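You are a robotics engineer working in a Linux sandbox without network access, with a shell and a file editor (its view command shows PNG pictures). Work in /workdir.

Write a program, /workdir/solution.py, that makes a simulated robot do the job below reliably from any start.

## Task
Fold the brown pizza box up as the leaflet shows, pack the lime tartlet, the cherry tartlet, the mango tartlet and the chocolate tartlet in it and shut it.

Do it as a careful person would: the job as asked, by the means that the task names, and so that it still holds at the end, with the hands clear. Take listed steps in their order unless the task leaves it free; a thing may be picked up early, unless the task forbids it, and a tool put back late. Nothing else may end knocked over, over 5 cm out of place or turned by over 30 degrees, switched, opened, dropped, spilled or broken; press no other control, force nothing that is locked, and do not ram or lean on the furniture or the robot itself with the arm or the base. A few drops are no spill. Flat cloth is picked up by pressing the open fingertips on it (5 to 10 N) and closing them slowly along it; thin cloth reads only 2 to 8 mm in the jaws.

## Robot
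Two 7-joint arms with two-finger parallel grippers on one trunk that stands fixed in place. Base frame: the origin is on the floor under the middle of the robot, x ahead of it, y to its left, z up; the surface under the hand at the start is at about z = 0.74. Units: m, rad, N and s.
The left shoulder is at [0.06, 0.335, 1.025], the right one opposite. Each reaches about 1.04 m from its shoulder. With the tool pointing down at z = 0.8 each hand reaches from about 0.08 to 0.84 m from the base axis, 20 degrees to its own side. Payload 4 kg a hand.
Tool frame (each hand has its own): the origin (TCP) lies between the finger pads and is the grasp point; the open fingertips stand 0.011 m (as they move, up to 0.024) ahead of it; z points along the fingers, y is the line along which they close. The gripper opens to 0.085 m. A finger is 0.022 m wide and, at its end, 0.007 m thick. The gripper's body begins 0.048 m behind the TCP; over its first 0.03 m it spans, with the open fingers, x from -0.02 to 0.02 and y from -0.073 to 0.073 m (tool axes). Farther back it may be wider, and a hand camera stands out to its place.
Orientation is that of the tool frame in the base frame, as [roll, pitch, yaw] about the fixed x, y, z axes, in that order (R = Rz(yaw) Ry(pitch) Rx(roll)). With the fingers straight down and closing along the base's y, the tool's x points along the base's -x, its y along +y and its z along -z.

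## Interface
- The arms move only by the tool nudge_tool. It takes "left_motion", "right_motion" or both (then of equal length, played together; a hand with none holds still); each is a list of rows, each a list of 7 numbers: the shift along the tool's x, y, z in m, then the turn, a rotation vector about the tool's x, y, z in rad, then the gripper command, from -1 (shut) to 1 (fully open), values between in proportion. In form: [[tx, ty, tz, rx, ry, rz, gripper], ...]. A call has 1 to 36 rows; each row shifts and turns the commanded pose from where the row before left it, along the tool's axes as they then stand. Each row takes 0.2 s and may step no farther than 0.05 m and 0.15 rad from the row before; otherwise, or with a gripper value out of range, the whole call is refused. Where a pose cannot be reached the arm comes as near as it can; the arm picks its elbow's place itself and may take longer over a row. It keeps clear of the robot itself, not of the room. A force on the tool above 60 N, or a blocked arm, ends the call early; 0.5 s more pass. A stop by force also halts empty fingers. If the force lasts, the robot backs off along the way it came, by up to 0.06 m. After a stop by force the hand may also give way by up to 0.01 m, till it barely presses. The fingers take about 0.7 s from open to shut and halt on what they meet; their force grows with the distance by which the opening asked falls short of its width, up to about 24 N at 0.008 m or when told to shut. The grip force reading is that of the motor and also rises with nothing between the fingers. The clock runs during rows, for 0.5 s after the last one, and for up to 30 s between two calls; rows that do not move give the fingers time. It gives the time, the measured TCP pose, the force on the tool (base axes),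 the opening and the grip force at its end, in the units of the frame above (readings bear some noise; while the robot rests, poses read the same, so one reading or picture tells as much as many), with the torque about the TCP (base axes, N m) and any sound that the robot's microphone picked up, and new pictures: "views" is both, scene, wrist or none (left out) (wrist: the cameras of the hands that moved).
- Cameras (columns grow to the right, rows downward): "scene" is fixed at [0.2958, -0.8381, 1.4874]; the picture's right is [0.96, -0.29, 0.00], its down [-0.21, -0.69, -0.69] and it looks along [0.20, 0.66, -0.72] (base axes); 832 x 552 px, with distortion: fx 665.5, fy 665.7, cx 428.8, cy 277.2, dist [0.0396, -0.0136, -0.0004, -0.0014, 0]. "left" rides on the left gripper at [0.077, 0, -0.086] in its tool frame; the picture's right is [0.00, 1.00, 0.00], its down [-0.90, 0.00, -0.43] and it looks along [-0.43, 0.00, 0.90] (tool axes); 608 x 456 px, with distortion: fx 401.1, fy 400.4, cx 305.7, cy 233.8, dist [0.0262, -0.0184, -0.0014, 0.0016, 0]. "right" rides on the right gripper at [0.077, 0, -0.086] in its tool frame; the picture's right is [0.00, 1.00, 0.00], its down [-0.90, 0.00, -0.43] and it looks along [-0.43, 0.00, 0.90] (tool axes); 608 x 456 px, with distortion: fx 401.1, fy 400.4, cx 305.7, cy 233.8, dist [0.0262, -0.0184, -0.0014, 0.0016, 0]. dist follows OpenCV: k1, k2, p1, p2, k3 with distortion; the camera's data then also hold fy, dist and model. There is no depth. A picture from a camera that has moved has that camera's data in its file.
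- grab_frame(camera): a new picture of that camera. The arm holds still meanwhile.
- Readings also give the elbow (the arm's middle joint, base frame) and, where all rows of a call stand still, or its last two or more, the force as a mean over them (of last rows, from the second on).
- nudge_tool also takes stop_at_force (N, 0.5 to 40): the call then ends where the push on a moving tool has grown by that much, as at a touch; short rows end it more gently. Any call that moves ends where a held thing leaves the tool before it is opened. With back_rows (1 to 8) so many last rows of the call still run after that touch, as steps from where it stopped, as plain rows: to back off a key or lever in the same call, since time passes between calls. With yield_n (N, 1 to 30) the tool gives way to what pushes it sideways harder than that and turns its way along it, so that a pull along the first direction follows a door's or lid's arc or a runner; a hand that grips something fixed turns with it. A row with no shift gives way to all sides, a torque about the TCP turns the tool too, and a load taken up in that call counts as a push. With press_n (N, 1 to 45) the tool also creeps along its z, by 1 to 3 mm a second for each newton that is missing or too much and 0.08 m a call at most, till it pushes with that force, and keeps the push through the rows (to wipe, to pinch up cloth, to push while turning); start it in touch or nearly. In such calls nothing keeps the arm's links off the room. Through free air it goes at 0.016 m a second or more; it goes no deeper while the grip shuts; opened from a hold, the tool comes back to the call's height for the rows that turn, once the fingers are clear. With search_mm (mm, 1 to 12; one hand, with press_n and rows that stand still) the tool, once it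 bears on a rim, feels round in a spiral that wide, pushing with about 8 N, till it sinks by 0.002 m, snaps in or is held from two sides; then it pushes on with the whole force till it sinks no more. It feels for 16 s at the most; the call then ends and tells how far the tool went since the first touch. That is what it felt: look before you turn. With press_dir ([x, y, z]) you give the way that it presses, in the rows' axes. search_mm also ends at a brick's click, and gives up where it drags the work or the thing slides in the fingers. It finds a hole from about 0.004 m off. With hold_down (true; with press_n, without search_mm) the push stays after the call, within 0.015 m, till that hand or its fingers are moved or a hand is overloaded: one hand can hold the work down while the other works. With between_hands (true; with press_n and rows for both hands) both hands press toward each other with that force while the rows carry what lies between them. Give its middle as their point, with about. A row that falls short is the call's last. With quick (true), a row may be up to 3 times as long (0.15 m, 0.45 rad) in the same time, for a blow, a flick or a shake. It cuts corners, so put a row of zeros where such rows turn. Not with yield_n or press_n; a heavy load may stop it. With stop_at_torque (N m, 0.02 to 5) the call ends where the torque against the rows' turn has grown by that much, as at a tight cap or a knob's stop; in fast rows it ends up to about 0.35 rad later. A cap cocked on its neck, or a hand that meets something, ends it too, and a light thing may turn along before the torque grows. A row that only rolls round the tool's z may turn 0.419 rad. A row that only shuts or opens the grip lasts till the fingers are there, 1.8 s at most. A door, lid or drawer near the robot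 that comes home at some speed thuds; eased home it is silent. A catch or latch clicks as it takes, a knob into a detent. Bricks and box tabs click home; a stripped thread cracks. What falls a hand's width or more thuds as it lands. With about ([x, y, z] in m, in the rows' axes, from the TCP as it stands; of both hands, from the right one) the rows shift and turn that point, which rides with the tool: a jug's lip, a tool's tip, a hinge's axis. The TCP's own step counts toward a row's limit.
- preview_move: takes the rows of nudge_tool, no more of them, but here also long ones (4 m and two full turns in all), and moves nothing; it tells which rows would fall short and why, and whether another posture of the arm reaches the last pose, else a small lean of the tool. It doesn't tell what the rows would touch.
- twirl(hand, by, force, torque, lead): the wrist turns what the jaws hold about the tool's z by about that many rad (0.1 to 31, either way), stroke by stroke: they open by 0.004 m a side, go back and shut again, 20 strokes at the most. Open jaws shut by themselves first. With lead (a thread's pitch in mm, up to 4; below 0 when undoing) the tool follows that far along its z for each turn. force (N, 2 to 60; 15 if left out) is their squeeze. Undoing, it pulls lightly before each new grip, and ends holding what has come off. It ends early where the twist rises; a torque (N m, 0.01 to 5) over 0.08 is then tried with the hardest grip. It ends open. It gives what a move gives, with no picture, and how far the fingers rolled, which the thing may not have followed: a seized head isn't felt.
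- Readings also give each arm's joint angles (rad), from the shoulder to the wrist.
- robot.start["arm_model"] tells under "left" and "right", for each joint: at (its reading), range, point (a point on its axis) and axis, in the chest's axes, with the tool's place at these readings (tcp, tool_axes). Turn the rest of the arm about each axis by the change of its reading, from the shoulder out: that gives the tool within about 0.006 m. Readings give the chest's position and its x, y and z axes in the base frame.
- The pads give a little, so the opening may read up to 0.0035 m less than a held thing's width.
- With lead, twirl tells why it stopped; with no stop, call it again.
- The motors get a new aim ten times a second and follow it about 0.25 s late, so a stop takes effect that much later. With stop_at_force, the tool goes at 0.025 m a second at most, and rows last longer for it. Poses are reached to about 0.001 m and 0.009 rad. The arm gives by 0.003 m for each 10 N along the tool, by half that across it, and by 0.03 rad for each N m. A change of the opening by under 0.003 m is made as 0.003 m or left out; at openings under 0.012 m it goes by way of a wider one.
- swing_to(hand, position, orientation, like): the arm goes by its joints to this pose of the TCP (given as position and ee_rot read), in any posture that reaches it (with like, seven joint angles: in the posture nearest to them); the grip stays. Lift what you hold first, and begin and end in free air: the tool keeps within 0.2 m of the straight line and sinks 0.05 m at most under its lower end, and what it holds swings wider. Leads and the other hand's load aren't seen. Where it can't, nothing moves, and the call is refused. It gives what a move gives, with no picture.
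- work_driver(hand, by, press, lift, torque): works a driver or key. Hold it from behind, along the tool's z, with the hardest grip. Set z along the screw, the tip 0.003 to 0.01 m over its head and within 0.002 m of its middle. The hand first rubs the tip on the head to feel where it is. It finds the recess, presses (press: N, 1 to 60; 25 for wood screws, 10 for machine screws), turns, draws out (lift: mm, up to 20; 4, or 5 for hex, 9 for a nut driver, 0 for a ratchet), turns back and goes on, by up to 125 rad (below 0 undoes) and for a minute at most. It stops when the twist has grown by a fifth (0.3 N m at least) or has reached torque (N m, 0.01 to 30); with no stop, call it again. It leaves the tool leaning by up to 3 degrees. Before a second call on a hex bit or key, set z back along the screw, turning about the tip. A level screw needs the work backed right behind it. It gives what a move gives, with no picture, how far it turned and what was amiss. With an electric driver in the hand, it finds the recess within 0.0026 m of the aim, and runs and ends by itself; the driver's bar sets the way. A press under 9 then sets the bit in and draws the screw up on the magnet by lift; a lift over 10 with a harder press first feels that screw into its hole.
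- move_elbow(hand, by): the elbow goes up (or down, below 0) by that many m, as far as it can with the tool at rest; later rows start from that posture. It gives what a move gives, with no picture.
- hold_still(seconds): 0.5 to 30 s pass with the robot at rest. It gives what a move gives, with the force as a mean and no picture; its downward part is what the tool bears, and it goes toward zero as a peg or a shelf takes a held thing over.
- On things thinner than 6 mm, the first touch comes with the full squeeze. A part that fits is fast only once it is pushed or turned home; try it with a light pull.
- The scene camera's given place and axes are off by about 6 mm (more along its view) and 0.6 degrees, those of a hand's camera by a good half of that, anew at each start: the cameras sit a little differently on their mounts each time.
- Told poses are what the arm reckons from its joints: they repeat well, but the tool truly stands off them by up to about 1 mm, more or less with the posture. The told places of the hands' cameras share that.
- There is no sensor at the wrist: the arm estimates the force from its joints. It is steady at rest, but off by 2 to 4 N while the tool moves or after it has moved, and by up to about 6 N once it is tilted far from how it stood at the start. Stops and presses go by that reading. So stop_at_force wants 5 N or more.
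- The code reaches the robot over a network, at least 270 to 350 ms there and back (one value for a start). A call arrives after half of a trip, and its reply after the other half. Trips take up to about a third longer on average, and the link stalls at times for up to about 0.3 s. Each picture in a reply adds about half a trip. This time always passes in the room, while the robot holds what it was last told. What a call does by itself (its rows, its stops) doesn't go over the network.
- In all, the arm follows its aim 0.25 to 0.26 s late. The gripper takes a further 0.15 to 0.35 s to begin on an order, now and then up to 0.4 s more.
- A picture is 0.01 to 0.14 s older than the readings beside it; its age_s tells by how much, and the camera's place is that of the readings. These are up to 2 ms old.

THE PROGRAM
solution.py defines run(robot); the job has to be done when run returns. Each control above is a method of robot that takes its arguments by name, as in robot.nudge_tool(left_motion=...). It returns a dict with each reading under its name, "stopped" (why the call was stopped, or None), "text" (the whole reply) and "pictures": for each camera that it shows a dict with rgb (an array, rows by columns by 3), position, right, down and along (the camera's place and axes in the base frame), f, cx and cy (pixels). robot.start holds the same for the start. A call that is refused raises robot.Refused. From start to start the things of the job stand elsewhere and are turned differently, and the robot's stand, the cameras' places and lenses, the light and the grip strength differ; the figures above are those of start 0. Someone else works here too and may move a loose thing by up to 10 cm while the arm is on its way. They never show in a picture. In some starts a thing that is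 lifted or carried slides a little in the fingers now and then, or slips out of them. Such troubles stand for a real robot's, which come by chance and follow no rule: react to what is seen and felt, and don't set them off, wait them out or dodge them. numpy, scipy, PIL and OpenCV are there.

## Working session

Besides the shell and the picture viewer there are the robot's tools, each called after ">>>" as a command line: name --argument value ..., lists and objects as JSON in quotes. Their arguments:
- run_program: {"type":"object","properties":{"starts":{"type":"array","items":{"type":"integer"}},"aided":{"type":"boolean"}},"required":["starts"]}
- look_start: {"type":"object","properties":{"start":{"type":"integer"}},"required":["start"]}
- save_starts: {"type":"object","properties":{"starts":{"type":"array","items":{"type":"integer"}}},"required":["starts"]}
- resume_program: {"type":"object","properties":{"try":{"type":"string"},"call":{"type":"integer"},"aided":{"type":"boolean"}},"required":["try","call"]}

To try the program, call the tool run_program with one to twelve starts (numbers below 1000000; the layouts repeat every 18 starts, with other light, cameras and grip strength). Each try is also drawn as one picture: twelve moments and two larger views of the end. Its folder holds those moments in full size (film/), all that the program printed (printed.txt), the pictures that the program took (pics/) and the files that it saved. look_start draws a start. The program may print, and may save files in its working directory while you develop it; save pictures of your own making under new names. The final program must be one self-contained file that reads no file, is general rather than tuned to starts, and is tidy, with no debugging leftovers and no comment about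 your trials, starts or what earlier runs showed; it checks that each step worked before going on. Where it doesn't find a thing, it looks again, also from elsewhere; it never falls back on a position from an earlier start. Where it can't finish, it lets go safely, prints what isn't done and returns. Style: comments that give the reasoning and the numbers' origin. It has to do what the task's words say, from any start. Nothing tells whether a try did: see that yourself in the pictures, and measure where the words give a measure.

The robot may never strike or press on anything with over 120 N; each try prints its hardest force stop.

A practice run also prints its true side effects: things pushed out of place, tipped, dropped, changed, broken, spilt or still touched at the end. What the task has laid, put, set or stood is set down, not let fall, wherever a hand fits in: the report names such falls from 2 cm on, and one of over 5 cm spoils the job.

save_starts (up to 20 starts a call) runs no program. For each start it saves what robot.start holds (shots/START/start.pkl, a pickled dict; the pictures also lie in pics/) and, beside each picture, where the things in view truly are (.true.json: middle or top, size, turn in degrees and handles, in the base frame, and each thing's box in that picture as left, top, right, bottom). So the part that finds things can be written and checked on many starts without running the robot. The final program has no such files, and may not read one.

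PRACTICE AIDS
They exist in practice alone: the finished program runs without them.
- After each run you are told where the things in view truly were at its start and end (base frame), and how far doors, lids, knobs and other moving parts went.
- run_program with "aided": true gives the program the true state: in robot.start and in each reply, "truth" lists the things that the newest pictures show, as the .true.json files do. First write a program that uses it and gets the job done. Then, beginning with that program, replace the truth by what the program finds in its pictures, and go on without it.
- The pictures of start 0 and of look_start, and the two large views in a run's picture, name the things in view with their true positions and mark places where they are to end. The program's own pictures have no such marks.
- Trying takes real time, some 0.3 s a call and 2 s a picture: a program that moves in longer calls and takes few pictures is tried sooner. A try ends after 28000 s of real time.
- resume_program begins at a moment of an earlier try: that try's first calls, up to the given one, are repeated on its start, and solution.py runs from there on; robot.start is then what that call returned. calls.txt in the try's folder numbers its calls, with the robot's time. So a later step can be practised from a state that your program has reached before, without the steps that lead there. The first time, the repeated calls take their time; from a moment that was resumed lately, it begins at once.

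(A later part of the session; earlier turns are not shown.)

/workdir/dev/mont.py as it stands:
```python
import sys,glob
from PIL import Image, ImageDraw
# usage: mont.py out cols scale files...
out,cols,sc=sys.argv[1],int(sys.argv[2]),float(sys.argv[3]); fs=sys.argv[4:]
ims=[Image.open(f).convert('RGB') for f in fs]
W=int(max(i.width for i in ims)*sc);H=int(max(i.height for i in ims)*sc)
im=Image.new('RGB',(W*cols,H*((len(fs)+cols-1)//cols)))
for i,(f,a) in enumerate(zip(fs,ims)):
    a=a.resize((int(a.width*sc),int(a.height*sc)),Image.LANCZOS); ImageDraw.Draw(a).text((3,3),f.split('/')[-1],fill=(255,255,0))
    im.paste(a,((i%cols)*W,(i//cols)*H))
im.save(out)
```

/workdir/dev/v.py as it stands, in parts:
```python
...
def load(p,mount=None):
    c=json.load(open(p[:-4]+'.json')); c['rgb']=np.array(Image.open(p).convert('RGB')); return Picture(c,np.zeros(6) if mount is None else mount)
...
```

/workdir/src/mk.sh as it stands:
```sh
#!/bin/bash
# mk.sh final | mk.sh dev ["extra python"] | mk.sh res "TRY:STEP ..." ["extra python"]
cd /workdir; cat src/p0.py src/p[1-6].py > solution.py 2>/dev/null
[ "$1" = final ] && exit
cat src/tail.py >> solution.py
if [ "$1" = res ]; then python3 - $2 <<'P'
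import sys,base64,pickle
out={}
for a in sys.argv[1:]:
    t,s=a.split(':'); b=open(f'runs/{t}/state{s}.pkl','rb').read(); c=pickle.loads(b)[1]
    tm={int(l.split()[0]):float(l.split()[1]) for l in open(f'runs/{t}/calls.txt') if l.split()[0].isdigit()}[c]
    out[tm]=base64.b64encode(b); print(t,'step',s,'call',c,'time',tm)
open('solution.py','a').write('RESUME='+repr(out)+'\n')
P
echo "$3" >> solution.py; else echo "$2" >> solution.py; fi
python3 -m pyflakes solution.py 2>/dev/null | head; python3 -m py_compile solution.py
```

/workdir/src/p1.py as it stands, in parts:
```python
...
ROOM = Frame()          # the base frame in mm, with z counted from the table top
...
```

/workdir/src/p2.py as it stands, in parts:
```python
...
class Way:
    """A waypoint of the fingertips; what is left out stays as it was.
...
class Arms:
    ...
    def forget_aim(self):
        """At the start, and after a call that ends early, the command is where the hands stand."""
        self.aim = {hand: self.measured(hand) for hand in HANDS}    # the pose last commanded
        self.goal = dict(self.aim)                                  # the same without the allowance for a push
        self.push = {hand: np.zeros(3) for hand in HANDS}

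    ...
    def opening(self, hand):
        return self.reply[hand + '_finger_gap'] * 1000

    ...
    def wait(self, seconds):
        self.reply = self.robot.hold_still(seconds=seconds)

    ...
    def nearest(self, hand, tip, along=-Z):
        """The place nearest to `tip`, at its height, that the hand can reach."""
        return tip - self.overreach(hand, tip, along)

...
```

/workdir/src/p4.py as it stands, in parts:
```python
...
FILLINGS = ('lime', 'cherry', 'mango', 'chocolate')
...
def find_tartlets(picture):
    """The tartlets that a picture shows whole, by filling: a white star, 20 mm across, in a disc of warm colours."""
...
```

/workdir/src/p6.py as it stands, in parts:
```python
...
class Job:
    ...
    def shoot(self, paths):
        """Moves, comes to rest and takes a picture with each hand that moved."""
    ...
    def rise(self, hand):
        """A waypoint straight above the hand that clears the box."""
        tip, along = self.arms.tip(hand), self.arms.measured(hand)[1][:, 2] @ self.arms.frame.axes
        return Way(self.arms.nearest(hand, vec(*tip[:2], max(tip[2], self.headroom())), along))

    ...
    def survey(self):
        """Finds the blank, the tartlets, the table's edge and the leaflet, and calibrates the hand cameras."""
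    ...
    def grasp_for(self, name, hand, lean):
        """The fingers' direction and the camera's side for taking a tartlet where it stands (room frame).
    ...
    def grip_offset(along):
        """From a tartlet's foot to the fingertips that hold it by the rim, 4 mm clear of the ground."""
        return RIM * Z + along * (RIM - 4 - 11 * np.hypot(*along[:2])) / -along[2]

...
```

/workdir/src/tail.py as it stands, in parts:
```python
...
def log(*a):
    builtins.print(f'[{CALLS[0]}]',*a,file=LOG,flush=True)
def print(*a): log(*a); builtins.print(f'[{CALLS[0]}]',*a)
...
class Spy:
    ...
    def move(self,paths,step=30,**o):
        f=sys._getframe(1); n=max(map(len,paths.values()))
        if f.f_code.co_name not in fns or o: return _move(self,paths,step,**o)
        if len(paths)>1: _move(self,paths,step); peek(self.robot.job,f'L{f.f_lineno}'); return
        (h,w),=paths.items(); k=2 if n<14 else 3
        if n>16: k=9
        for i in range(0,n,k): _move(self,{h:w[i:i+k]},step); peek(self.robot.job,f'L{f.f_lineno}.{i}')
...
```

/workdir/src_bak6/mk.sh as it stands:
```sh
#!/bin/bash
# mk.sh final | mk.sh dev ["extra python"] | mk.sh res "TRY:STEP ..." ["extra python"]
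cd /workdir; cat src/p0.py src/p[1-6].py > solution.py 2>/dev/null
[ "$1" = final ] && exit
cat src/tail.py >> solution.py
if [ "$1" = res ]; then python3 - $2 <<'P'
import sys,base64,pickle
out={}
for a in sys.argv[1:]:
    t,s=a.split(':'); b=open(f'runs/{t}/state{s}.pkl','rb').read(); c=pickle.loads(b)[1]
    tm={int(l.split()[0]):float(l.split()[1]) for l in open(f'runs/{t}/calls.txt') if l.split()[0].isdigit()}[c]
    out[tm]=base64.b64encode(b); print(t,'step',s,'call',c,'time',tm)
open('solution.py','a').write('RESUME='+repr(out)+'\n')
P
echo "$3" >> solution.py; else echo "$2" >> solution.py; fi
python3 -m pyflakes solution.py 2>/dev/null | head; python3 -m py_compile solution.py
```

```bash
cd /workdir; for s in 1 13 7; do echo == $s; awk '/STEP 12/{p=1} /STEP 13/{p=0} p' runs/069_start$s/log.txt | grep -E "pick<|carry<" | grep -oE "^\[[0-9]+\]|(pick|carry)<[a-z_]+:[0-9]+| g[0-9.]+/[0-9.]+|stopped.{0,60}" | tr '\n' ' ' | sed 's/\[/\n[/g' | grep -v "g8[0-9]" | cut -c1-150; done
```

```text
== 1

[136] pick<pack_one:802 
[138] pick<pack_one:818  g69.9/0.1 
[139] pick<pack_one:819  g69.9/0.1 
[140] pick<pack_one:826  g56.0/0.1 
[141] pick<pack_one:826  g52.4/2.4 
[142] pick<pack_one:826  g54.9/0.0 
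[143] pick<pack_one:826  g52.0/4.5 
[144] carry<pack_one:851  g52.0/5.0 
[145] carry<pack_one:858  g52.0/4.4 
[147] pick<pack_one:802  g62.8/0.0 
[149] pick<pack_one:818  g62.8/0.0  g70.5/0.1 
[150] pick<pack_one:819  g62.8/0.2  g70.5/0.0 
[151] pick<pack_one:826  g62.8/0.1  g56.4/0.1 
[152] pick<pack_one:826  g62.8/0.0  g52.4/5.2 stopped in row 4 (right hand): the held thing left the tool; the co 
[153] carry<pack_one:851  g62.8/0.0  g52.0/1.9 
[154] carry<pack_one:858  g62.8/0.2  g51.6/1.5 
[156] pick<pack_one:802  g62.8/0.0  g63.2/0.0 
[158] pick<pack_one:818  g62.8/0.1  g70.5/0.1 
[159] pick<pack_one:819  g62.8/0.0  g70.5/0.0 
[160] pick<pack_one:826  g62.8/0.1  g56.4/0.1 
[161] pick<pack_one:826  g62.8/0.1  g52.4/2.4 
[162] pick<pack_one:826  g62.8/0.0  g54.9/0.1 
[163] pick<pack_one:826  g62.8/0.1  g52.0/5.4 
[164] carry<pack_one:851  g62.8/0.0  g52.0/5.7 
[165] carry<pack_one:858  g62.8/0.1  g52.0/5.1 
[167] pick<pack_one:802  g62.8/0.0  g63.2/0.0 
[169] pick<pack_one:818  g69.9/0.0  g63.2/0.0 
[170] pick<pack_one:819  g69.9/0.0  g63.2/0.1 
[171] pick<pack_one:826  g56.0/0.1  g63.2/0.0 
[172] pick<pack_one:826  g52.0/1.2  g63.2/0.1 
[173] pick<pack_one:826  g54.3/0.1  g63.2/0.0 
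[174] pick<pack_one:826  g51.2/3.6  g63.2/0.0 
[175] pick<pack_one:826  g54.3/0.0  g63.2/0.0 
[176] pick<pack_one:826  g50.8/5.3  g63.2/0.1 
[177] carry<pack_one:851  g50.4/4.7  g63.2/0.1 
[178] carry<pack_one:858  g50.8/4.9  g63.2/0.0 
== 13

[137] pick<pack_one:802 
[139] pick<pack_one:818  g70.5/0.0 
[140] pick<pack_one:819  g70.5/0.1 
[141] pick<pack_one:826  g56.4/0.0 
[142] pick<pack_one:826  g52.1/0.9 
[143] pick<pack_one:826  g54.8/0.0 
[144] pick<pack_one:826  g50.8/2.6 
[145] pick<pack_one:826  g53.7/0.0 
[146] pick<pack_one:826  g50.5/3.8 
[147] pick<pack_one:826  g52.9/0.0 
[148] pick<pack_one:826  g50.0/4.9 
[149] carry<pack_one:851  g50.0/4.6 
[150] carry<pack_one:858  g50.0/4.4 
[152] pick<pack_one:802  g63.2/0.2 
[154] pick<pack_one:818  g70.5/0.0 
[155] pick<pack_one:819  g70.5/0.0 
[156] pick<pack_one:826  g56.4/0.1 
[157] pick<pack_one:826  g52.1/1.7 
[158] pick<pack_one:826  g54.8/0.0 
[159] pick<pack_one:826  g52.1/4.6 
[160] carry<pack_one:851  g52.1/4.3 
[161] carry<pack_one:858  g52.1/4.7 
[163] pick<pack_one:802  g63.2/0.0 
[165] pick<pack_one:818  g70.5/0.0  g63.2/0.0 
[166] pick<pack_one:819  g70.5/0.1  g63.2/0.2 
[167] pick<pack_one:826  g56.4/0.1  g63.2/0.0 
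[168] pick<pack_one:826  g52.1/0.8  g63.2/0.0 
[169] pick<pack_one:826  g54.8/0.0  g63.2/0.0 
[170] pick<pack_one:826  g51.6/3.6  g63.2/0.1 
[171] pick<pack_one:826  g54.0/0.1  g63.2/0.0 
[172] pick<pack_one:826  g51.3/4.6  g63.2/0.1 
[173] carry<pack_one:851  g51.3/4.4  g63.2/0.1 
[174] carry<pack_one:851  g51.3/4.6  g63.2/0.1 
[175] carry<pack_one:858  g51.3/4.9  g63.2/0.1 
[177] pick<pack_one:802  g63.7/0.1  g63.2/0.0 
[179] pick<pack_one:818  g70.5/0.1  g63.2/0.0 
[180] pick<pack_one:819  g70.5/0.0  g63.2/0.1 
[181] pick<pack_one:826  g56.4/0.1  g63.2/0.1 
[182] pick<pack_one:826  g52.1/1.0  g63.2/0.2 
[183] pick<pack_one:826  g54.8/0.0  g63.2/0.0 
[184] pick<pack_one:826  g51.3/2.5  g63.2/0.0 
[185] pick<pack_one:826  g53.7/0.1  g63.2/0.2 
[186] pick<pack_one:826  g50.8/4.1  g63.2/0.1 
[187] carry<pack_one:851  g50.8/3.3  g63.2/0.0 
[188] carry<pack_one:851  g50.8/4.1  g63.2/0.2 
[189] carry<pack_one:858  g50.8/4.0  g63.2/0.1 
== 7

[158] pick<pack_one:802 
[160] pick<pack_one:818  g70.4/0.1 
[161] pick<pack_one:819  g70.4/0.1 
[162] pick<pack_one:826  g56.4/0.1 
[163] pick<pack_one:826  g55.2/0.1 stopped in row 4 (left hand): the held thing left the tool; the com 
[164] pick<pack_one:826  g54.8/0.1 
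[165] pick<pack_one:826  g50.8/2.2 
[166] pick<pack_one:826  g52.8/0.0 
[167] pick<pack_one:826  g50.8/6.3 
[168] carry<pack_one:851  g50.8/6.6 
[169] carry<pack_one:858  g50.8/7.3 
[171] pick<pack_one:802  g62.8/0.1 
[173] pick<pack_one:818  g62.8/0.1  g70.0/0.2 
[174] pick<pack_one:819  g62.8/0.2  g70.0/0.0 
[175] pick<pack_one:826  g62.8/0.1  g56.0/0.1 
[176] pick<pack_one:826  g62.8/0.0  g52.8/1.1 stopped in row 4 (right hand): the held thing left the tool; the co 
[177] pick<pack_one:826  g62.8/0.1  g54.8/0.1 
[178] pick<pack_one:826  g62.8/0.0  g51.6/0.0 stopped in row 4 (right hand): the held thing left the tool; the co 
[179] pick<pack_one:826  g62.8/0.1  g52.8/0.1 
[180] pick<pack_one:826  g62.8/0.1  g50.0/4.7 
[181] carry<pack_one:851  g62.8/0.0  g49.6/4.5 
[182] carry<pack_one:858  g62.8/0.1  g49.6/4.7 
[184] pick<pack_one:802  g62.8/0.0  g62.8/0.0 
[186] pick<pack_one:818  g62.8/0.1  g70.0/0.0 
[187] pick<pack_one:819  g62.8/0.0  g70.0/0.1 
[188] pick<pack_one:826  g62.8/0.1  g56.0/0.0 
[189] pick<pack_one:826  g62.8/0.0  g52.4/1.8 
[190] pick<pack_one:826  g62.8/0.0  g54.8/0.0 
[191] pick<pack_one:826  g62.8/0.1  g52.0/6.7 
[192] carry<pack_one:851  g62.8/0.0  g52.0/6.6 
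[193] carry<pack_one:858  g62.8/0.1  g52.0/6.1 
[195] pick<pack_one:802  g62.8/0.0  g63.2/0.1 
[197] pick<pack_one:818  g70.0/0.0  g63.2/0.1 
[198] pick<pack_one:819  g70.0/0.1  g63.2/0.1 
[199] pick<pack_one:826  g56.0/0.2  g63.2/0.1 
[200] pick<pack_one:826  g52.0/1.2  g63.2/0.1 
[201] pick<pack_one:826  g54.8/0.0  g63.2/0.1 
[202] pick<pack_one:826  g51.6/3.1  g63.2/0.0 stopped in row 4 (left hand): the held thing left the tool; the com 
[203] pick<pack_one:826  g53.2/0.1  g63.2/0.0 
[204] pick<pack_one:826  g50.8/3.1  g63.2/0.1 stopped in row 4 (left hand): the held thing left the tool; the com 
[205] pick<pack_one:826  g52.8/0.1  g63.2/0.0 
[206] pick<pack_one:826  g49.6/5.3  g63.2/0.0 
[207] carry<pack_one:851  g49.6/5.0  g63.2/0.1 
[208] carry<pack_one:851  g49.6/5.0  g63.2/0.1 
[209] carry<pack_one:858  g49.6/5.4  g63.2/0.1 
```

```bash
cd /workdir; ls runs/069_start11/pics | tail -60 | head -40; grep -n "TABLE" runs/069_start11/log.txt | cut -c1-600; ls shots/11 shots/11/pics; python3 -c "
import json
for f in ['shots/11/pics/000_scene.true.json']:
    t=json.load(open(f))
    t=t.get('things',t) if isinstance(t,dict) else t
    for x in t:
        if 'tart' in x['name']: print(x)
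"; ls runs/069_start11/film
```

```text
195_left.json
195_left.png
195_right.json
195_right.png
196_left.json
196_left.png
196_right.json
196_right.png
198_left.json
198_left.png
198_right.json
198_right.png
200_right.json
200_right.png
202_left.json
202_left.png
202_right.json
202_right.png
203_left.json
203_left.png
203_right.json
203_right.png
205_left.json
205_left.png
205_right.json
205_right.png
206_left.json
206_left.png
206_right.json
206_right.png
207_left.json
207_left.png
207_right.json
207_right.png
209_left.json
209_left.png
209_right.json
209_right.png
211_right.json
211_right.png
8:[3] TABLE 369.0 {'lime': array([614.6, 390. ,   0. ]), 'cherry': array([ 481.8, -336.2,    0. ]), 'chocolate': array([ 678.7, -343.8,    0. ]), 'mango': array([799.3, 406.2,   0. ])} {'left': array([-0.5,  1.5, -3.5,  4.8, -7.7,  6.9]), 'right': array([-0.5,  3.3, -1.5,  2.6, -2.4, -4.4])}
shots/11:
pics
start.pkl

shots/11/pics:
000_left.json
000_left.png
000_left.true.json
000_right.json
000_right.png
000_right.true.json
000_scene.json
000_scene.png
000_scene.true.json
{'name': 'lime tartlet', 'centre': [0.614, 0.391, 0.755], 'size': [0.054, 0.054, 0.03], 'yaw': 145.0, 'tilt': 0, 'foot_top_z': [0.74, 0.77], 'box': [198, 226, 203, 239]}
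{'name': 'cherry tartlet', 'centre': [0.48, -0.336, 0.755], 'size': [0.054, 0.054, 0.03], 'yaw': 38.0, 'tilt': 0, 'foot_top_z': [0.74, 0.77], 'box': [570, 293, 599, 321]}
{'name': 'mango tartlet', 'centre': [0.799, 0.408, 0.755], 'size': [0.054, 0.054, 0.03], 'yaw': -168.0, 'tilt': 0, 'foot_top_z': [0.74, 0.77], 'box': [198, 128, 225, 154]}
{'name': 'chocolate tartlet', 'centre': [0.679, -0.344, 0.755], 'size': [0.054, 0.054, 0.03], 'yaw': -90.0, 'tilt': 0, 'foot_top_z': [0.74, 0.77], 'box': [579, 203, 599, 222]}
00_0s.png
01_38s.png
02_68s.png
03_94s.png
04_124s.png
05_172s.png
06_219s.png
07_282s.png
08_359s.png
09_437s.png
10_540s.png
11_647s.png
```

```bash
cd /workdir; grep -nE "^ *(13[5-9]|14[0-9]|15[01]) " runs/069_start11/calls.txt | cut -c1-160; ls runs/069_start11/pics | grep png | tr '\n' ' '; cat runs/069_start11/printed.txt | tail -20
```

```text
135:135 506.7 s nudge_tool
136:136 512.5 s nudge_tool
137:137 517.2 s nudge_tool
138:138 519.4 s nudge_tool
139:139 522.1 s nudge_tool
140:140 524.2 s nudge_tool
141:141 527.4 s nudge_tool
142:142 529.0 s nudge_tool
143:143 532.4 s nudge_tool
144:144 534.0 s nudge_tool
145:145 536.2 s nudge_tool
146:146 537.9 s nudge_tool
147:147 539.7 s nudge_tool
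148:148 542.0 s nudge_tool
149:149 546.5 s nudge_tool
150:150 551.5 s nudge_tool
151:151 556.4 s nudge_tool
000_left.png 000_right.png 000_scene.png 001_left.png 001_right.png 002_left.png 002_right.png 004_left.png 004_right.png 010_left.png 010_right.png 033_left.png 033_right.png 054_left.png 054_right.png 068_left.png 068_right.png 081_left.png 081_right.png 106_left.png 106_right.png 124_left.png 124_right.png 141_left.png 141_right.png 157_left.png 157_right.png 171_left.png 171_right.png 174_right.png 187_left.png 187_right.png 189_right.png 191_left.png 191_right.png 192_left.png 192_right.png 193_left.png 193_right.png 195_left.png 195_right.png 196_left.png 196_right.png 198_left.png 198_right.png 200_right.png 202_left.png 202_right.png 203_left.png 203_right.png 205_left.png 205_right.png 206_left.png 206_right.png 207_left.png 207_right.png 209_left.png 209_right.png 211_right.png 213_left.png 213_right.png 215_left.png 215_right.png 216_left.png 216_right.png 217_left.png 217_right.png 218_left.png 218_right.png [147]   trouble: the cherry tartlet is not in the fingers
[157]   trouble: not in sight: the cherry tartlet
[167]   trouble: not in sight: the cherry tartlet
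[177]   trouble: not in sight: the cherry tartlet
[177] FAILED 12 pack the tartlets
```

View /workdir/runs/069_start11/film/10_540s.png

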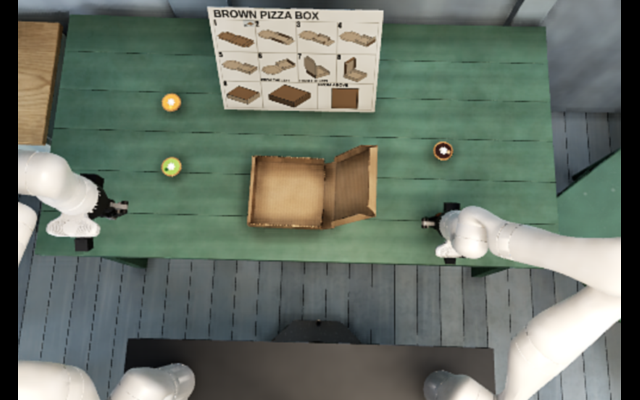

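```bash
cd /workdir; python3 dev/mont.py /tmp/m.png 2 0.9 runs/069_start11/pics/174_right.png runs/069_start11/pics/187_right.png; cat runs/069_start11/pics/174_right.json | head -c 900; ls runs/069_start11/pics/*true* 2>/dev/null | head -3
```

```text
{"position": [0.3874, -0.3384, 0.8808], "right": [-0.0095, 1.0, -0.001], "down": [0.7605, 0.0079, 0.6492], "along": [0.6492, 0.0053, -0.7606], "f": 401.1, "cx": 305.7, "cy": 233.8, "fy": 400.4, "dist": [0.0262, -0.0184, -0.0014, 0.0016, 0], "model": "radial", "age_s": 0.034}
```

View /tmp/m.png

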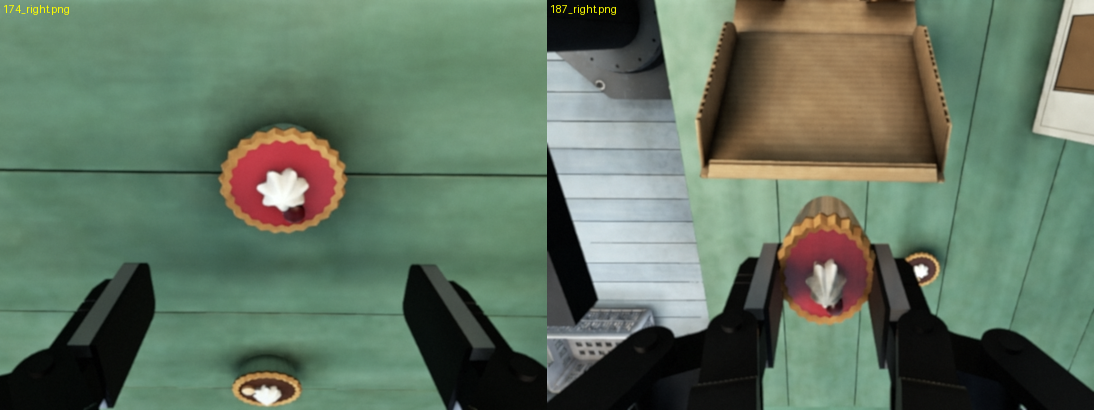

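```bash
cd /workdir
cat > /tmp/exp1.py <<'E'
def grip(job,hand,gap,n=1):
    a=job.arms; a.gap[hand]=gap
    a.reply=a.robot.nudge_tool(**{hand+'_motion':[[0,0,0,0,0,0,gap/42.5-1]]*n})
    tcp,ax=a.aim[hand]
    log('   grip',gap,'->',round(a.opening(hand),1),a.reply[hand+'_grip_force'],a.reply['stopped'])
    if a.reply['stopped']: a.forget_aim()
def EXP(job,first):
    job.survey(); arms=job.arms
    for k,name in enumerate(FILLINGS):
        hand='left' if job.tartlets[name][1]>0 else 'right'
        arms.frame=ROOM
        place,(along,camera)=job.tartlets[name],job.grasp_for(name,hand,15 if k%2 else 0)
        offset=job.grip_offset(along)
        seen=find_tartlets(job.shoot({hand:[job.rise(hand),Way(arms.nearest(hand,place+offset+110*Z,along),along,camera,85),Way(place+offset+60*Z)]})[0])[name]
        log(name,seen,TR.get(name+' tartlet'))
        arms.move({hand:[Way(seen+offset+48*Z,gap=70,rows=3)]})
        arms.move({hand:[Way(seen+offset)]},stop_at_force=8)
        seqs=[[(59,1),(56,1),(53,1),(50,1)],[(50,1)],[(56,2),(53,4),(50,4)],[(56,4),(49.5,4)]]
        for j in range(3):
            for g,n in seqs[(k+j)%4]: grip(job,hand,g,n)
            arms.wait(1); log('   after',arms.opening(hand),arms.reply[hand+'_grip_force'])
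            grip(job,hand,63,2)
        grip(job,hand,53,3); grip(job,hand,50,3); grip(job,hand,47,3); grip(job,hand,63,2);grip(job,hand,53,3); grip(job,hand,50,3);grip(job,hand,63,2)
        job.shoot({hand:[Way(place+offset+60*Z,gap=85)]})
        log(name,TR.get(name+' tartlet'))
        arms.move({hand:[job.rise(hand)]})
E
src/mk.sh dev "$(cat /tmp/exp1.py)"
```

```text
(no output)
```

>>> run_program --starts '[11,1,7,13]' --aided true

```text
start 11: the program ran to its end; ended at 204 s after 105 calls; force stops 0; side effects: none; picture: runs/070_start11/film.png
truly, at the start (base frame, m): brown pizza box middle [0.594, 0.064, 0.741], turned 168.0 degrees; lime tartlet middle [0.614, 0.391, 0.755], turned 145.0 degrees; brown pizza box inside top [0.594, 0.062, 0.743], turned 168.0 degrees; cherry tartlet middle [0.48, -0.336, 0.755], turned 38.0 degrees; mango tartlet middle [0.799, 0.408, 0.755], turned -168.0 degrees; chocolate tartlet middle [0.679, -0.344, 0.755], turned -90.0 degrees; brown pizza box right front ear middle [0.509, 0.205, 0.741], turned to -0.0 degrees (shut 90.0, open 0.0); brown pizza box lid middle [0.546, -0.162, 0.741], turned to 0.0 degrees (shut 90.0, open 0.0); brown pizza box lid flap middle [0.524, -0.269, 0.741], turned to 0.0 degrees (shut 90.0, open 0.0); brown pizza box right lid wing middle [0.444, -0.144, 0.741], turned to 0.0 degrees (shut 90.0, open 0.0); brown pizza box wall top middle [0.624, 0.204, 0.741], turned to 0.0 degrees (shut 90.0, open 0.0); brown pizza box front wall middle [0.619, 0.179, 0.741], turned to -0.0 degrees (shut 90.0, open 0.0); brown pizza box inner wall middle [0.629, 0.228, 0.741], turned to 0.0 degrees (shut 90.0, open 0.0); brown pizza box right side middle [0.484,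 0.087, 0.741], turned to 0.0 degrees (shut 90.0, open 0.0); brown pizza box left lid wing middle [0.647, -0.187, 0.741], turned to 0.0 degrees (shut 90.0, open 0.0); brown pizza box back wall middle [0.57, -0.052, 0.741], turned to -0.0 degrees (shut 90.0, open 0.0)
truly, at the end (base frame, m): brown pizza box middle [0.594, 0.064, 0.741], turned 168.0 degrees; lime tartlet middle [0.614, 0.39, 0.755], turned 146.0 degrees; brown pizza box inside top [0.594, 0.062, 0.743], turned 168.0 degrees; cherry tartlet middle [0.481, -0.335, 0.755], turned 36.0 degrees; mango tartlet middle [0.799, 0.407, 0.755], turned -169.0 degrees; chocolate tartlet middle [0.679, -0.344, 0.755], turned -89.0 degrees; brown pizza box left lid wing middle [0.647, -0.187, 0.741], turned to 0.0 degrees (shut 90.0, open 0.0); brown pizza box lid flap middle [0.524, -0.269, 0.741], turned to 0.0 degrees (shut 90.0, open 0.0); brown pizza box lid middle [0.546, -0.162, 0.741], turned to 0.0 degrees (shut 90.0, open 0.0); brown pizza box inner wall middle [0.629, 0.228, 0.741], turned to 0.0 degrees (shut 90.0, open 0.0); brown pizza box left front ear middle [0.73, 0.158, 0.741], turned to -0.0 degrees (shut 90.0, open 0.0); brown pizza box wall top middle [0.624, 0.204, 0.741], turned to 0.0 degrees (shut 90.0, open 0.0); brown pizza box left back ear middle [0.68, -0.075, 0.741], turned to 0.0 degrees (shut 90.0, open 0.0); brown pizza box front wall middle [0.619, 0.179, 0.741], turned to -0.0 degrees (shut 90.0, open 0.0); brown pizza box right lid wing middle [0.444, -0.144, 0.741], turned to 0.0 degrees (shut 90.0, open 0.0); brown pizza box back wall middle [0.57, -0.052, 0.741], turned to -0.0 degrees (shut 90.0, open 0.0)
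truly, parts that move: brown pizza box right front ear turns from 90 (shut) to 0 (open) degrees: -0 at the start, -0 to -0 on the way, -0 at the end; brown pizza box lid turns from 90 (shut) to 0 (open) degrees: 0 at the start, 0 to 0 on the way, 0 at the end; brown pizza box lid flap turns from 90 (shut) to 0 (open) degrees: 0 at the start, 0 to 0 on the way, 0 at the end; brown pizza box right lid wing turns from 90 (shut) to 0 (open) degrees: 0 at the start, 0 to 0 on the way, 0 at the end; brown pizza box wall top turns from 90 (shut) to 0 (open) degrees: 0 at the start, 0 to 0 on the way, 0 at the end; brown pizza box front wall turns from 90 (shut) to 0 (open) degrees: -0 at the start, -0 to -0 on the way, -0 at the end; brown pizza box inner wall turns from 90 (shut) to 0 (open) degrees: 0 at the start, 0 to 0 on the way, 0 at the end; brown pizza box right side turns from 90 (shut) to 0 (open) degrees: 0 at the start, 0 to 0 on the way, 0 at the end

start 1: the program crashed; ended at 68 s after 30 calls; force stops 0; side effects: none; picture: runs/070_start1/film.png
truly, at the start (base frame, m): brown pizza box middle [0.507, -0.097, 0.741], turned 6.0 degrees; lime tartlet middle [0.431, 0.328, 0.755], turned 153.0 degrees; brown pizza box inside top [0.507, -0.095, 0.743], turned 6.0 degrees; cherry tartlet middle [0.34, -0.35, 0.755], turned 63.0 degrees; mango tartlet middle [0.617, 0.35, 0.755], turned -73.0 degrees; chocolate tartlet middle [0.653, -0.421, 0.755], turned 80.0 degrees; brown pizza box front wall middle [0.52, -0.215, 0.741], turned to -0.0 degrees (shut 90.0, open 0.0); brown pizza box wall top middle [0.522, -0.239, 0.741], turned to 0.0 degrees (shut 90.0, open 0.0); brown pizza box inner wall middle [0.525, -0.264, 0.741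], turned to 0.0 degrees (shut 90.0, open 0.0); brown pizza box left front ear middle [0.407, -0.228, 0.741], turned to -0.0 degrees (shut 90.0, open 0.0); brown pizza box right front ear middle [0.632, -0.205, 0.741], turned to -0.0 degrees (shut 90.0, open 0.0); brown pizza box left side middle [0.395, -0.109, 0.741], turned to 0.0 degrees (shut 90.0, open 0.0); brown pizza box right side middle [0.62, -0.085, 0.741], turned to 0.0 degrees (shut 90.0, open 0.0); brown pizza box lid middle [0.483, 0.133, 0.741], turned to 0.0 degrees (shut 90.0, open 0.0); brown pizza box left lid wing middle [0.38, 0.125, 0.741], turned to 0.0 degrees (shut 90.0, open 0.0); brown pizza box lid flap middle [0.472, 0.241, 0.741], turned to 0.0 degrees (shut 90.0, open 0.0)
truly, at the end (base frame, m): brown pizza box middle [0.507, -0.097, 0.741], turned 6.0 degrees; lime tartlet middle [0.43, 0.328, 0.755], turned 153.0 degrees; brown pizza box inside top [0.507, -0.095, 0.743], turned 6.0 degrees; cherry tartlet middle [0.34, -0.35, 0.755], turned 63.0 degrees; mango tartlet middle [0.617, 0.35, 0.755], turned -73.0 degrees; chocolate tartlet middle [0.653, -0.421, 0.755], turned 80.0 degrees; brown pizza box lid flap middle [0.472, 0.241, 0.741], turned to 0.0 degrees (shut 90.0, open 0.0); brown pizza box left front ear middle [0.407, -0.228, 0.741], turned to -0.0 degrees (shut 90.0, open 0.0); brown pizza box inner wall middle [0.525, -0.264, 0.741], turned to 0.0 degrees (shut 90.0, open 0.0); brown pizza box wall top middle [0.522, -0.239, 0.741], turned to 0.0 degrees (shut 90.0, open 0.0); brown pizza box lid middle [0.483, 0.133, 0.741], turned to 0.0 degrees (shut 90.0, open 0.0); brown pizza box left lid wing middle [0.38, 0.125, 0.741], turned to 0.0 degrees (shut 90.0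, open 0.0); brown pizza box front wall middle [0.52, -0.215, 0.741], turned to -0.0 degrees (shut 90.0, open 0.0); brown pizza box left side middle [0.395, -0.109, 0.741], turned to 0.0 degrees (shut 90.0, open 0.0); brown pizza box right lid wing middle [0.586, 0.147, 0.741], turned to 0.0 degrees (shut 90.0, open 0.0); brown pizza box back wall middle [0.495, 0.021, 0.741], turned to -0.0 degrees (shut 90.0, open 0.0)
truly, parts that move: brown pizza box front wall turns from 90 (shut) to 0 (open) degrees: -0 at the start, -0 to -0 on the way, -0 at the end; brown pizza box wall top turns from 90 (shut) to 0 (open) degrees: 0 at the start, 0 to 0 on the way, 0 at the end; brown pizza box inner wall turns from 90 (shut) to 0 (open) degrees: 0 at the start, 0 to 0 on the way, 0 at the end; brown pizza box left front ear turns from 90 (shut) to 0 (open) degrees: -0 at the start, -0 to -0 on the way, -0 at the end; brown pizza box right front ear turns from 90 (shut) to 0 (open) degrees: -0 at the start, -0 to -0 on the way, -0 at the end; brown pizza box left side turns from 90 (shut) to 0 (open) degrees: 0 at the start, 0 to 0 on the way, 0 at the end; brown pizza box right side turns from 90 (shut) to 0 (open) degrees: 0 at the start, 0 to 0 on the way, 0 at the end; brown pizza box lid turns from 90 (shut) to 0 (open) degrees: 0 at the start, 0 to 0 on the way, 0 at the end
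Traceback (most recent call last):
  File "solution.py", line 1394, in run
    if EXP and not EXP(job,first): return
                   ~~~^^^^^^^^^^^
  File "solution.py", line 1429, in EXP
    seen=find_tartlets(job.shoot({hand:[job.rise(hand),Way(arms.nearest(hand,place+offset+110*Z,along),along,camera,85),Way(place+offset+60*Z)]})[0])[name]
                       ~~~~~~~~~^^^^^^^^^^^^^^^^^^^^^^^^^^^^^^^^^^^^^^^^^^^^^^^^^^^^^^^^^^^^^^^^^^^^^^^^^^^^^^^^^^^^^^^^^^^^^^^^^^^^^^^^^^^^^^^^^
  File "solution.py", line 685, in shoot
    self.arms.travel(paths, views='wrist')
    ~~~~~~~~~~~~~~~~^^^^^^^^^^^^^^^^^^^^^^
  File "solution.py", line 199, in travel
    self.move({hand: ways + [Way()] for hand, ways in paths.items()}, step=45, **options)
    ~~~~~~~~~^^^^^^^^^^^^^^^^^^^^^^^^^^^^^^^^^^^^^^^^^^^^^^^^^^^^^^^^^^^^^^^^^^^^^^^^^^^^
  File "solution.py", line 195, in move
    raise Trouble('a move ended early (%s)' % (self.reply['stopped'] or 'out of reach'))
<run_path>.Trouble: a move ended early (out of reach)

start 7: the program ran to its end; ended at 227 s after 106 calls; force stops 0; side effects: none; picture: runs/070_start7/film.png
truly, at the start (base frame, m): brown pizza box middle [0.612, -0.091, 0.741], turned -18.0 degrees; lime tartlet middle [0.529, 0.313, 0.755], turned -98.0 degrees; brown pizza box inside top [0.612, -0.089, 0.743], turned -18.0 degrees; cherry tartlet middle [0.615, -0.412, 0.755], turned 63.0 degrees; mango tartlet middle [0.789, 0.321, 0.755], turned -4.0 degrees; chocolate tartlet middle [0.737, -0.52, 0.755], turned -149.0 degrees; brown pizza box inner wall middle [0.559, -0.25, 0.741], turned to 0.0 degrees (shut 90.0, open 0.0); brown pizza box left lid wing middle [0.586, 0.164, 0.741], turned to 0.0 degrees (shut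 90.0, open 0.0); brown pizza box wall top middle [0.567, -0.227, 0.741], turned to 0.0 degrees (shut 90.0, open 0.0); brown pizza box left back ear middle [0.541, 0.056, 0.741], turned to 0.0 degrees (shut 90.0, open 0.0); brown pizza box front wall middle [0.575, -0.203, 0.741], turned to -0.0 degrees (shut 90.0, open 0.0); brown pizza box left front ear middle [0.467, -0.17, 0.741], turned to 0.0 degrees (shut 90.0, open 0.0); brown pizza box right front ear middle [0.681, -0.241, 0.741], turned to 0.0 degrees (shut 90.0, open 0.0); brown pizza box lid middle [0.684, 0.129, 0.741], turned to 0.0 degrees (shut 90.0, open 0.0); brown pizza box lid flap middle [0.718, 0.232, 0.741], turned to 0.0 degrees (shut 90.0, open 0.0); brown pizza box back wall middle [0.649, 0.021, 0.741], turned to -0.0 degrees (shut 90.0, open 0.0)
truly, at the end (base frame, m): brown pizza box middle [0.612, -0.091, 0.741], turned -18.0 degrees; lime tartlet middle [0.529, 0.316, 0.755], turned -99.0 degrees; brown pizza box inside top [0.612, -0.089, 0.743], turned -18.0 degrees; mango tartlet middle [0.79, 0.325, 0.755], turned -4.0 degrees; chocolate tartlet middle [0.737, -0.52, 0.755], turned -148.0 degrees; brown pizza box lid flap middle [0.718, 0.232, 0.741], turned to 0.0 degrees (shut 90.0, open 0.0); brown pizza box lid middle [0.684, 0.129, 0.741], turned to 0.0 degrees (shut 90.0, open 0.0); brown pizza box right lid wing middle [0.783, 0.099, 0.741], turned to 0.0 degrees (shut 90.0, open 0.0); brown pizza box left lid wing middle [0.586, 0.164, 0.741], turned to 0.0 degrees (shut 90.0, open 0.0); brown pizza box right front ear middle [0.681, -0.241, 0.741], turned to 0.0 degrees (shut 90.0, open 0.0); brown pizza box inner wall middle [0.559, -0.25, 0.741], turned to 0.0 degrees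 (shut 90.0, open 0.0); brown pizza box back wall middle [0.649, 0.021, 0.741], turned to -0.0 degrees (shut 90.0, open 0.0); brown pizza box right back ear middle [0.756, -0.015, 0.741], turned to 0.0 degrees (shut 90.0, open 0.0); brown pizza box wall top middle [0.567, -0.227, 0.741], turned to 0.0 degrees (shut 90.0, open 0.0); brown pizza box front wall middle [0.575, -0.203, 0.741], turned to -0.0 degrees (shut 90.0, open 0.0); brown pizza box left back ear middle [0.541, 0.056, 0.741], turned to 0.0 degrees (shut 90.0, open 0.0)
truly, parts that move: brown pizza box inner wall turns from 90 (shut) to 0 (open) degrees: 0 at the start, 0 to 0 on the way, 0 at the end; brown pizza box left lid wing turns from 90 (shut) to 0 (open) degrees: 0 at the start, 0 to 0 on the way, 0 at the end; brown pizza box wall top turns from 90 (shut) to 0 (open) degrees: 0 at the start, 0 to 0 on the way, 0 at the end; brown pizza box left back ear turns from 90 (shut) to 0 (open) degrees: 0 at the start, 0 to 0 on the way, 0 at the end; brown pizza box front wall turns from 90 (shut) to 0 (open) degrees: -0 at the start, -0 to -0 on the way, -0 at the end; brown pizza box left front ear turns from 90 (shut) to 0 (open) degrees: 0 at the start, 0 to 0 on the way, 0 at the end; brown pizza box right front ear turns from 90 (shut) to 0 (open) degrees: 0 at the start, 0 to 0 on the way, 0 at the end; brown pizza box lid turns from 90 (shut) to 0 (open) degrees: 0 at the start, 0 to 0 on the way, 0 at the end

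start 13: the program ran to its end; ended at 197 s after 105 calls; force stops 0; side effects: none; picture: runs/070_start13/film.png
truly, at the start (base frame, m): brown pizza box middle [0.594, 0.038, 0.741], turned 21.0 degrees; lime tartlet middle [0.524, 0.456, 0.755], turned 36.0 degrees; brown pizza box inside top [0.593, 0.039, 0.743], turned 21.0 degrees; cherry tartlet middle [0.521, -0.352, 0.755], turned 170.0 degrees; mango tartlet middle [0.764, 0.333, 0.755], turned -83.0 degrees; chocolate tartlet middle [0.637, -0.342, 0.755], turned -146.0 degrees; brown pizza box lid middle [0.51, 0.253, 0.741], turned to 0.0 degrees (shut 90.0, open 0.0); brown pizza box left lid wing middle [0.412, 0.218, 0.741], turned to 0.0 degrees (shut 90.0, open 0.0); brown pizza box lid flap middle [0.471, 0.354, 0.741], turned to 0.0 degrees (shut 90.0, open 0.0); brown pizza box right lid wing middle [0.606, 0.293, 0.741], turned to 0.0 degrees (shut 90.0, open 0.0); brown pizza box back wall middle [0.551, 0.148, 0.741], turned to -0.0 degrees (shut 90.0, open 0.0); brown pizza box left front ear middle [0.532, -0.116, 0.741], turned to 0.0 degrees (shut 90.0, open 0.0); brown pizza box left back ear middle [0.446, 0.106, 0.741], turned to 0.0 degrees (shut 90.0, open 0.0); brown pizza box right back ear middle [0.656, 0.188, 0.741], turned to 0.0 degrees (shut 90.0, open 0.0); brown pizza box inner wall middle [0.654, -0.119, 0.741], turned to 0.0 degrees (shut 90.0, open 0.0); brown pizza box wall top middle [0.646, -0.096, 0.741], turned to 0.0 degrees (shut 90.0, open 0.0)
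truly, at the end (base frame, m): brown pizza box middle [0.594, 0.038, 0.741], turned 21.0 degrees; brown pizza box inside top [0.593, 0.039, 0.743], turned 21.0 degrees; cherry tartlet middle [0.521, -0.356, 0.755], turned 169.0 degrees; mango tartlet middle [0.764, 0.333, 0.755], turned -83.0 degrees; chocolate tartlet middle [0.637, -0.345, 0.755], turned -146.0 degrees; brown pizza box right lid wing middle [0.606, 0.293, 0.741], turned to 0.0 degrees (shut 90.0, open 0.0); brown pizza box right back ear middle [0.656, 0.188, 0.741], turned to 0.0 degrees (shut 90.0, open 0.0); brown pizza box inner wall middle [0.654, -0.119, 0.741], turned to 0.0 degrees (shut 90.0, open 0.0); brown pizza box wall top middle [0.646, -0.096, 0.741], turned to 0.0 degrees (shut 90.0, open 0.0); brown pizza box left front ear middle [0.532, -0.116, 0.741], turned to 0.0 degrees (shut 90.0, open 0.0); brown pizza box right side middle [0.699, 0.078, 0.741], turned to 0.0 degrees (shut 90.0, open 0.0); brown pizza box lid middle [0.51, 0.253, 0.741], turned to 0.0 degrees (shut 90.0, open 0.0); brown pizza box front wall middle [0.637, -0.073, 0.741], turned to -0.0 degrees (shut 90.0, open 0.0); brown pizza box back wall middle [0.551, 0.148, 0.741], turned to -0.0 degrees (shut 90.0, open 0.0); box leaflet middle [0.874, 0.047, 0.873], turned -83.0 degrees; brown pizza box left lid wing middle [0.412, 0.218, 0.741], turned to 0.0 degrees (shut 90.0, open 0.0)
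truly, parts that move: brown pizza box lid turns from 90 (shut) to 0 (open) degrees: 0 at the start, 0 to 0 on the way, 0 at the end; brown pizza box left lid wing turns from 90 (shut) to 0 (open) degrees: 0 at the start, 0 to 0 on the way, 0 at the end; brown pizza box lid flap turns from 90 (shut) to 0 (open) degrees: 0 at the start, 0 to 0 on the way, 0 at the end; brown pizza box right lid wing turns from 90 (shut) to 0 (open) degrees: 0 at the start, 0 to 0 on the way, 0 at the end; brown pizza box back wall turns from 90 (shut) to 0 (open) degrees: -0 at the start, -0 to -0 on the way, -0 at the end; brown pizza box left front ear turns from 90 (shut) to 0 (open) degrees: 0 at the start, 0 to 0 on the way, 0 at the end; brown pizza box left back ear turns from 90 (shut) to 0 (open) degrees: 0 at the start, 0 to 0 on the way, 0 at the end; brown pizza box right back ear turns from 90 (shut) to 0 (open) degrees: 0 at the start, 0 to 0 on the way, 0 at the end
```

```bash
cd /workdir; for s in 11 7 13 1; do echo == $s; grep -E "grip |after|tartlet" runs/070_start$s/log.txt | sed -E 's/^\[[0-9]+\] +//; s/ None//; s/grip //; s/ -> />/' | awk '/tartlet/{printf "\n%s\n", substr($0,1,200); next} /after/{printf "%s\n",$0; next} {printf "%s | ",$0}' | grep -v "^$" | cut -c1-260| awk 'NR<=2 || !/tartlet/'; done
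```

```text
== 11
lime [614. 391.   0.] {'name': 'lime tartlet', 'centre': [0.614, 0.391, 0.755], 'size': [0.054, 0.054, 0.03], 'yaw': 145.0, 'tilt': 0, 'foot_top_z': [0.74, 0.77]}
59>58.8 0.0 | 56>56.1 0.1 | 53>53.1 0.2 | 50>50.8 6.3 stopped in row 1 (left hand): the held thing left the tool; the commanded pose is now the measured one | after 51.7 2.6
63>62.8 0.1 | 50>51.2 3.0 | after 51.7 3.4
63>62.8 0.0 | 56>56.1 0.1 | 53>52.7 0.1 | 50>51.7 2.9 | after 51.7 3.1
63>62.8 0.1 | 53>52.7 0.1 | 50>51.7 2.9 | 47>50.4 8.5 | 63>63.6 0.1 | 53>53.6 0.2 | 50>51.7 4.1 stopped in row 3 (left hand): the held thing left the tool; the commanded pose is now the measured one | 63>62.8 0.0 | 
50>51.7 2.3 | after 51.7 2.3
63>62.8 0.1 | 56>56.1 0.0 | 53>52.7 0.1 | 50>51.2 2.1 | after 51.2 2.4
63>62.8 0.0 | 56>56.7 0.1 | 49.5>51.2 3.1 | after 51.2 2.8
63>63.6 0.0 | 53>53.6 0.3 | 50>50.0 18.5 | 47>49.1 5.2 | 63>63.2 0.0 | 53>53.1 0.0 | 50>50.8 0.7 stopped in row 3 (right hand): the held thing left the tool; the commanded pose is now the measured one | 63>63.6 0.1 | 
56>56.1 0.1 | 53>52.7 0.1 | 50>51.2 2.1 | after 51.2 2.0
63>63.6 0.0 | 56>56.7 0.1 | 49.5>50.8 2.3 | after 50.8 2.3
63>63.6 0.0 | 59>59.6 0.1 | 56>56.5 0.1 | 53>53.6 0.0 | 50>47.3 17.2 | after 50.4 1.3
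63>63.2 0.0 | 53>53.1 0.0 | 50>50.8 0.6 | 47>48.7 4.8 | 63>63.2 0.1 | 53>53.1 0.0 | 50>50.4 1.4 | 63>63.2 0.1 | 
56>56.5 0.1 | 49.5>52.7 7.5 | after 52.699999999999996 7.8
63>62.8 0.1 | 59>58.8 0.2 | 56>55.6 0.1 | 53>53.1 1.4 | 50>52.7 5.9 | after 52.699999999999996 5.9
63>62.8 0.1 | 50>52.7 6.5 | after 52.699999999999996 6.6
63>62.8 0.0 | 53>53.1 0.4 | 50>52.7 5.5 | 47>52.7 16.8 | 63>63.2 0.1 | 53>53.1 0.1 | 50>52.7 6.0 | 63>62.8 0.1 | 
== 7
lime [527.8 315.8   0. ] {'name': 'lime tartlet', 'centre': [0.529, 0.313, 0.755], 'size': [0.054, 0.054, 0.03], 'yaw': -98.0, 'tilt': 0, 'foot_top_z': [0.74, 0.77]}
59>58.8 0.1 | 56>56.0 0.3 | 53>53.2 0.7 | 50>59.2 0.0 stopped in row 1 (left hand): the held thing left the tool; the commanded pose is now the measured one | after 52.0 3.0
63>63.2 0.2 | 50>51.6 4.1 | after 51.6 4.4
63>62.8 0.0 | 56>56.0 0.0 | 53>53.2 0.1 | 50>59.6 0.1 stopped in row 4 (left hand): the held thing left the tool; the commanded pose is now the measured one | after 52.0 2.9
63>63.2 0.1 | 53>53.6 0.5 | 50>50.4 13.5 | 47>50.8 8.8 | 63>63.6 0.0 | 53>53.6 0.3 | 50>52.0 5.3 | 63>62.8 0.1 | 
50>51.2 6.9 | after 50.8 3.3
63>63.2 0.0 | 56>56.0 0.0 | 53>53.2 0.4 | 50>50.8 3.4 | after 50.8 3.9
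63>62.8 0.0 | 56>56.0 0.0 | 49.5>51.6 3.8 | after 51.6 2.4
63>63.6 0.0 | 53>53.6 0.1 | 50>50.8 2.3 | 47>49.6 5.9 | 63>63.6 0.1 | 53>53.6 0.1 | 50>48.8 10.2 stopped in row 3 (right hand): the held thing left the tool; the commanded pose is now the measured one | 63>63.6 0.0 | 
56>56.0 0.3 | 53>52.8 0.0 | 50>53.6 2.2 | after 51.2 4.5
63>62.8 0.0 | 56>55.6 0.1 | 49.5>50.4 2.2 | after 50.4 3.1
63>63.6 0.1 | 59>59.6 0.0 | 56>56.8 0.0 | 53>53.6 0.1 | 50>50.8 1.0 | after 50.8 1.2
63>63.6 0.1 | 53>53.6 0.1 | 50>52.8 0.0 stopped in row 3 (left hand): the held thing left the tool; the commanded pose is now the measured one | 47>49.2 5.6 | 63>63.2 0.0 | 53>53.2 0.1 | 50>51.2 0.2 stopped in row 3 (left hand): the held thing left the tool; t
56>56.4 0.0 | 49.5>52.4 5.6 | after 52.400000000000006 5.8
63>63.2 0.1 | 59>59.2 0.0 | 56>56.4 0.0 | 53>53.6 0.2 | 50>52.4 4.1 | after 52.400000000000006 3.6
63>63.6 0.1 | 50>52.4 4.2 | after 52.400000000000006 5.3
63>63.6 0.0 | 53>53.6 0.1 | 50>52.4 5.8 | 47>52.0 11.2 | 63>62.8 0.1 | 53>52.8 0.6 | 50>52.4 5.3 | 63>63.6 0.0 | 
== 13
lime [523.1 454.7   0. ] {'name': 'lime tartlet', 'centre': [0.524, 0.456, 0.755], 'size': [0.054, 0.054, 0.03], 'yaw': 36.0, 'tilt': 0, 'foot_top_z': [0.74, 0.77]}
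59>59.1 0.1 | 56>55.9 0.0 | 53>53.2 0.1 | 50>51.6 2.7 | after 51.6 2.9
63>63.2 0.1 | 50>51.6 2.9 | after 51.6 2.7
63>62.9 0.1 | 56>55.9 0.0 | 53>53.2 0.3 | 50>51.6 2.6 | after 51.6 2.8
63>63.2 0.1 | 53>53.2 0.1 | 50>51.6 2.6 | 47>50.8 8.0 | 63>63.7 0.1 | 53>53.7 0.0 | 50>50.0 0.0 stopped in row 3 (left hand): the held thing left the tool; the commanded pose is now the measured one | 63>62.9 0.0 | 
50>51.3 2.2 | after 51.3 1.5
63>62.9 0.0 | 56>55.9 0.0 | 53>52.9 0.1 | 50>50.8 2.1 | after 50.8 2.5
63>63.7 0.0 | 56>56.7 0.1 | 49.5>50.8 3.1 | after 50.8 3.0
63>63.7 0.0 | 53>53.7 0.1 | 50>59.7 0.0 stopped in row 3 (right hand): the held thing left the tool; the commanded pose is now the measured one | 47>49.7 6.5 | 63>62.9 0.1 | 53>52.9 0.0 | 50>50.8 1.8 | 63>63.7 0.1 | 
56>55.9 0.1 | 53>52.9 0.1 | 50>51.3 2.8 | after 51.6 1.8
63>62.9 0.1 | 56>55.6 0.0 | 49.5>51.3 2.4 | after 51.3 2.4
63>63.7 0.1 | 59>58.9 0.0 | 56>55.6 0.0 | 53>52.9 0.1 | 50>51.3 2.4 | after 51.3 2.5
63>63.7 0.1 | 53>53.7 0.1 | 50>51.3 3.2 | 47>50.0 7.0 | 63>62.9 0.2 | 53>52.9 0.1 | 50>51.3 2.8 | 63>62.9 0.1 | 
56>56.4 0.2 | 49.5>52.1 5.9 | after 52.1 5.8
63>63.2 0.1 | 59>59.1 0.1 | 56>56.4 0.1 | 53>53.2 0.1 | 50>52.1 3.9 | after 52.1 3.3
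63>63.7 0.1 | 50>52.1 2.9 | after 52.1 3.2
63>63.7 0.1 | 53>53.7 0.1 | 50>52.1 3.2 | 47>51.6 12.4 | 63>63.7 0.1 | 53>53.7 0.1 | 50>52.1 4.3 | 63>63.2 0.1 | 
== 1
lime [430.  327.4   0. ] {'name': 'lime tartlet', 'centre': [0.431, 0.328, 0.755], 'size': [0.054, 0.054, 0.03], 'yaw': 153.0, 'tilt': 0, 'foot_top_z': [0.74, 0.77]}
59>59.2 0.1 | 56>56.4 0.1 | 53>53.2 0.0 | 50>52.0 3.6 | after 52.0 3.8
63>63.2 0.0 | 50>52.0 3.7 | after 52.0 3.9
63>63.2 0.0 | 56>56.0 0.0 | 53>53.2 0.2 | 50>52.8 0.0 | after 51.6 3.8
63>62.8 0.0 | 53>52.8 0.0 | 50>51.6 3.6 | 47>50.4 12.2 | 63>62.8 0.0 | 53>52.8 0.1 | 50>51.6 3.6 | 63>62.8 0.1 | 
```

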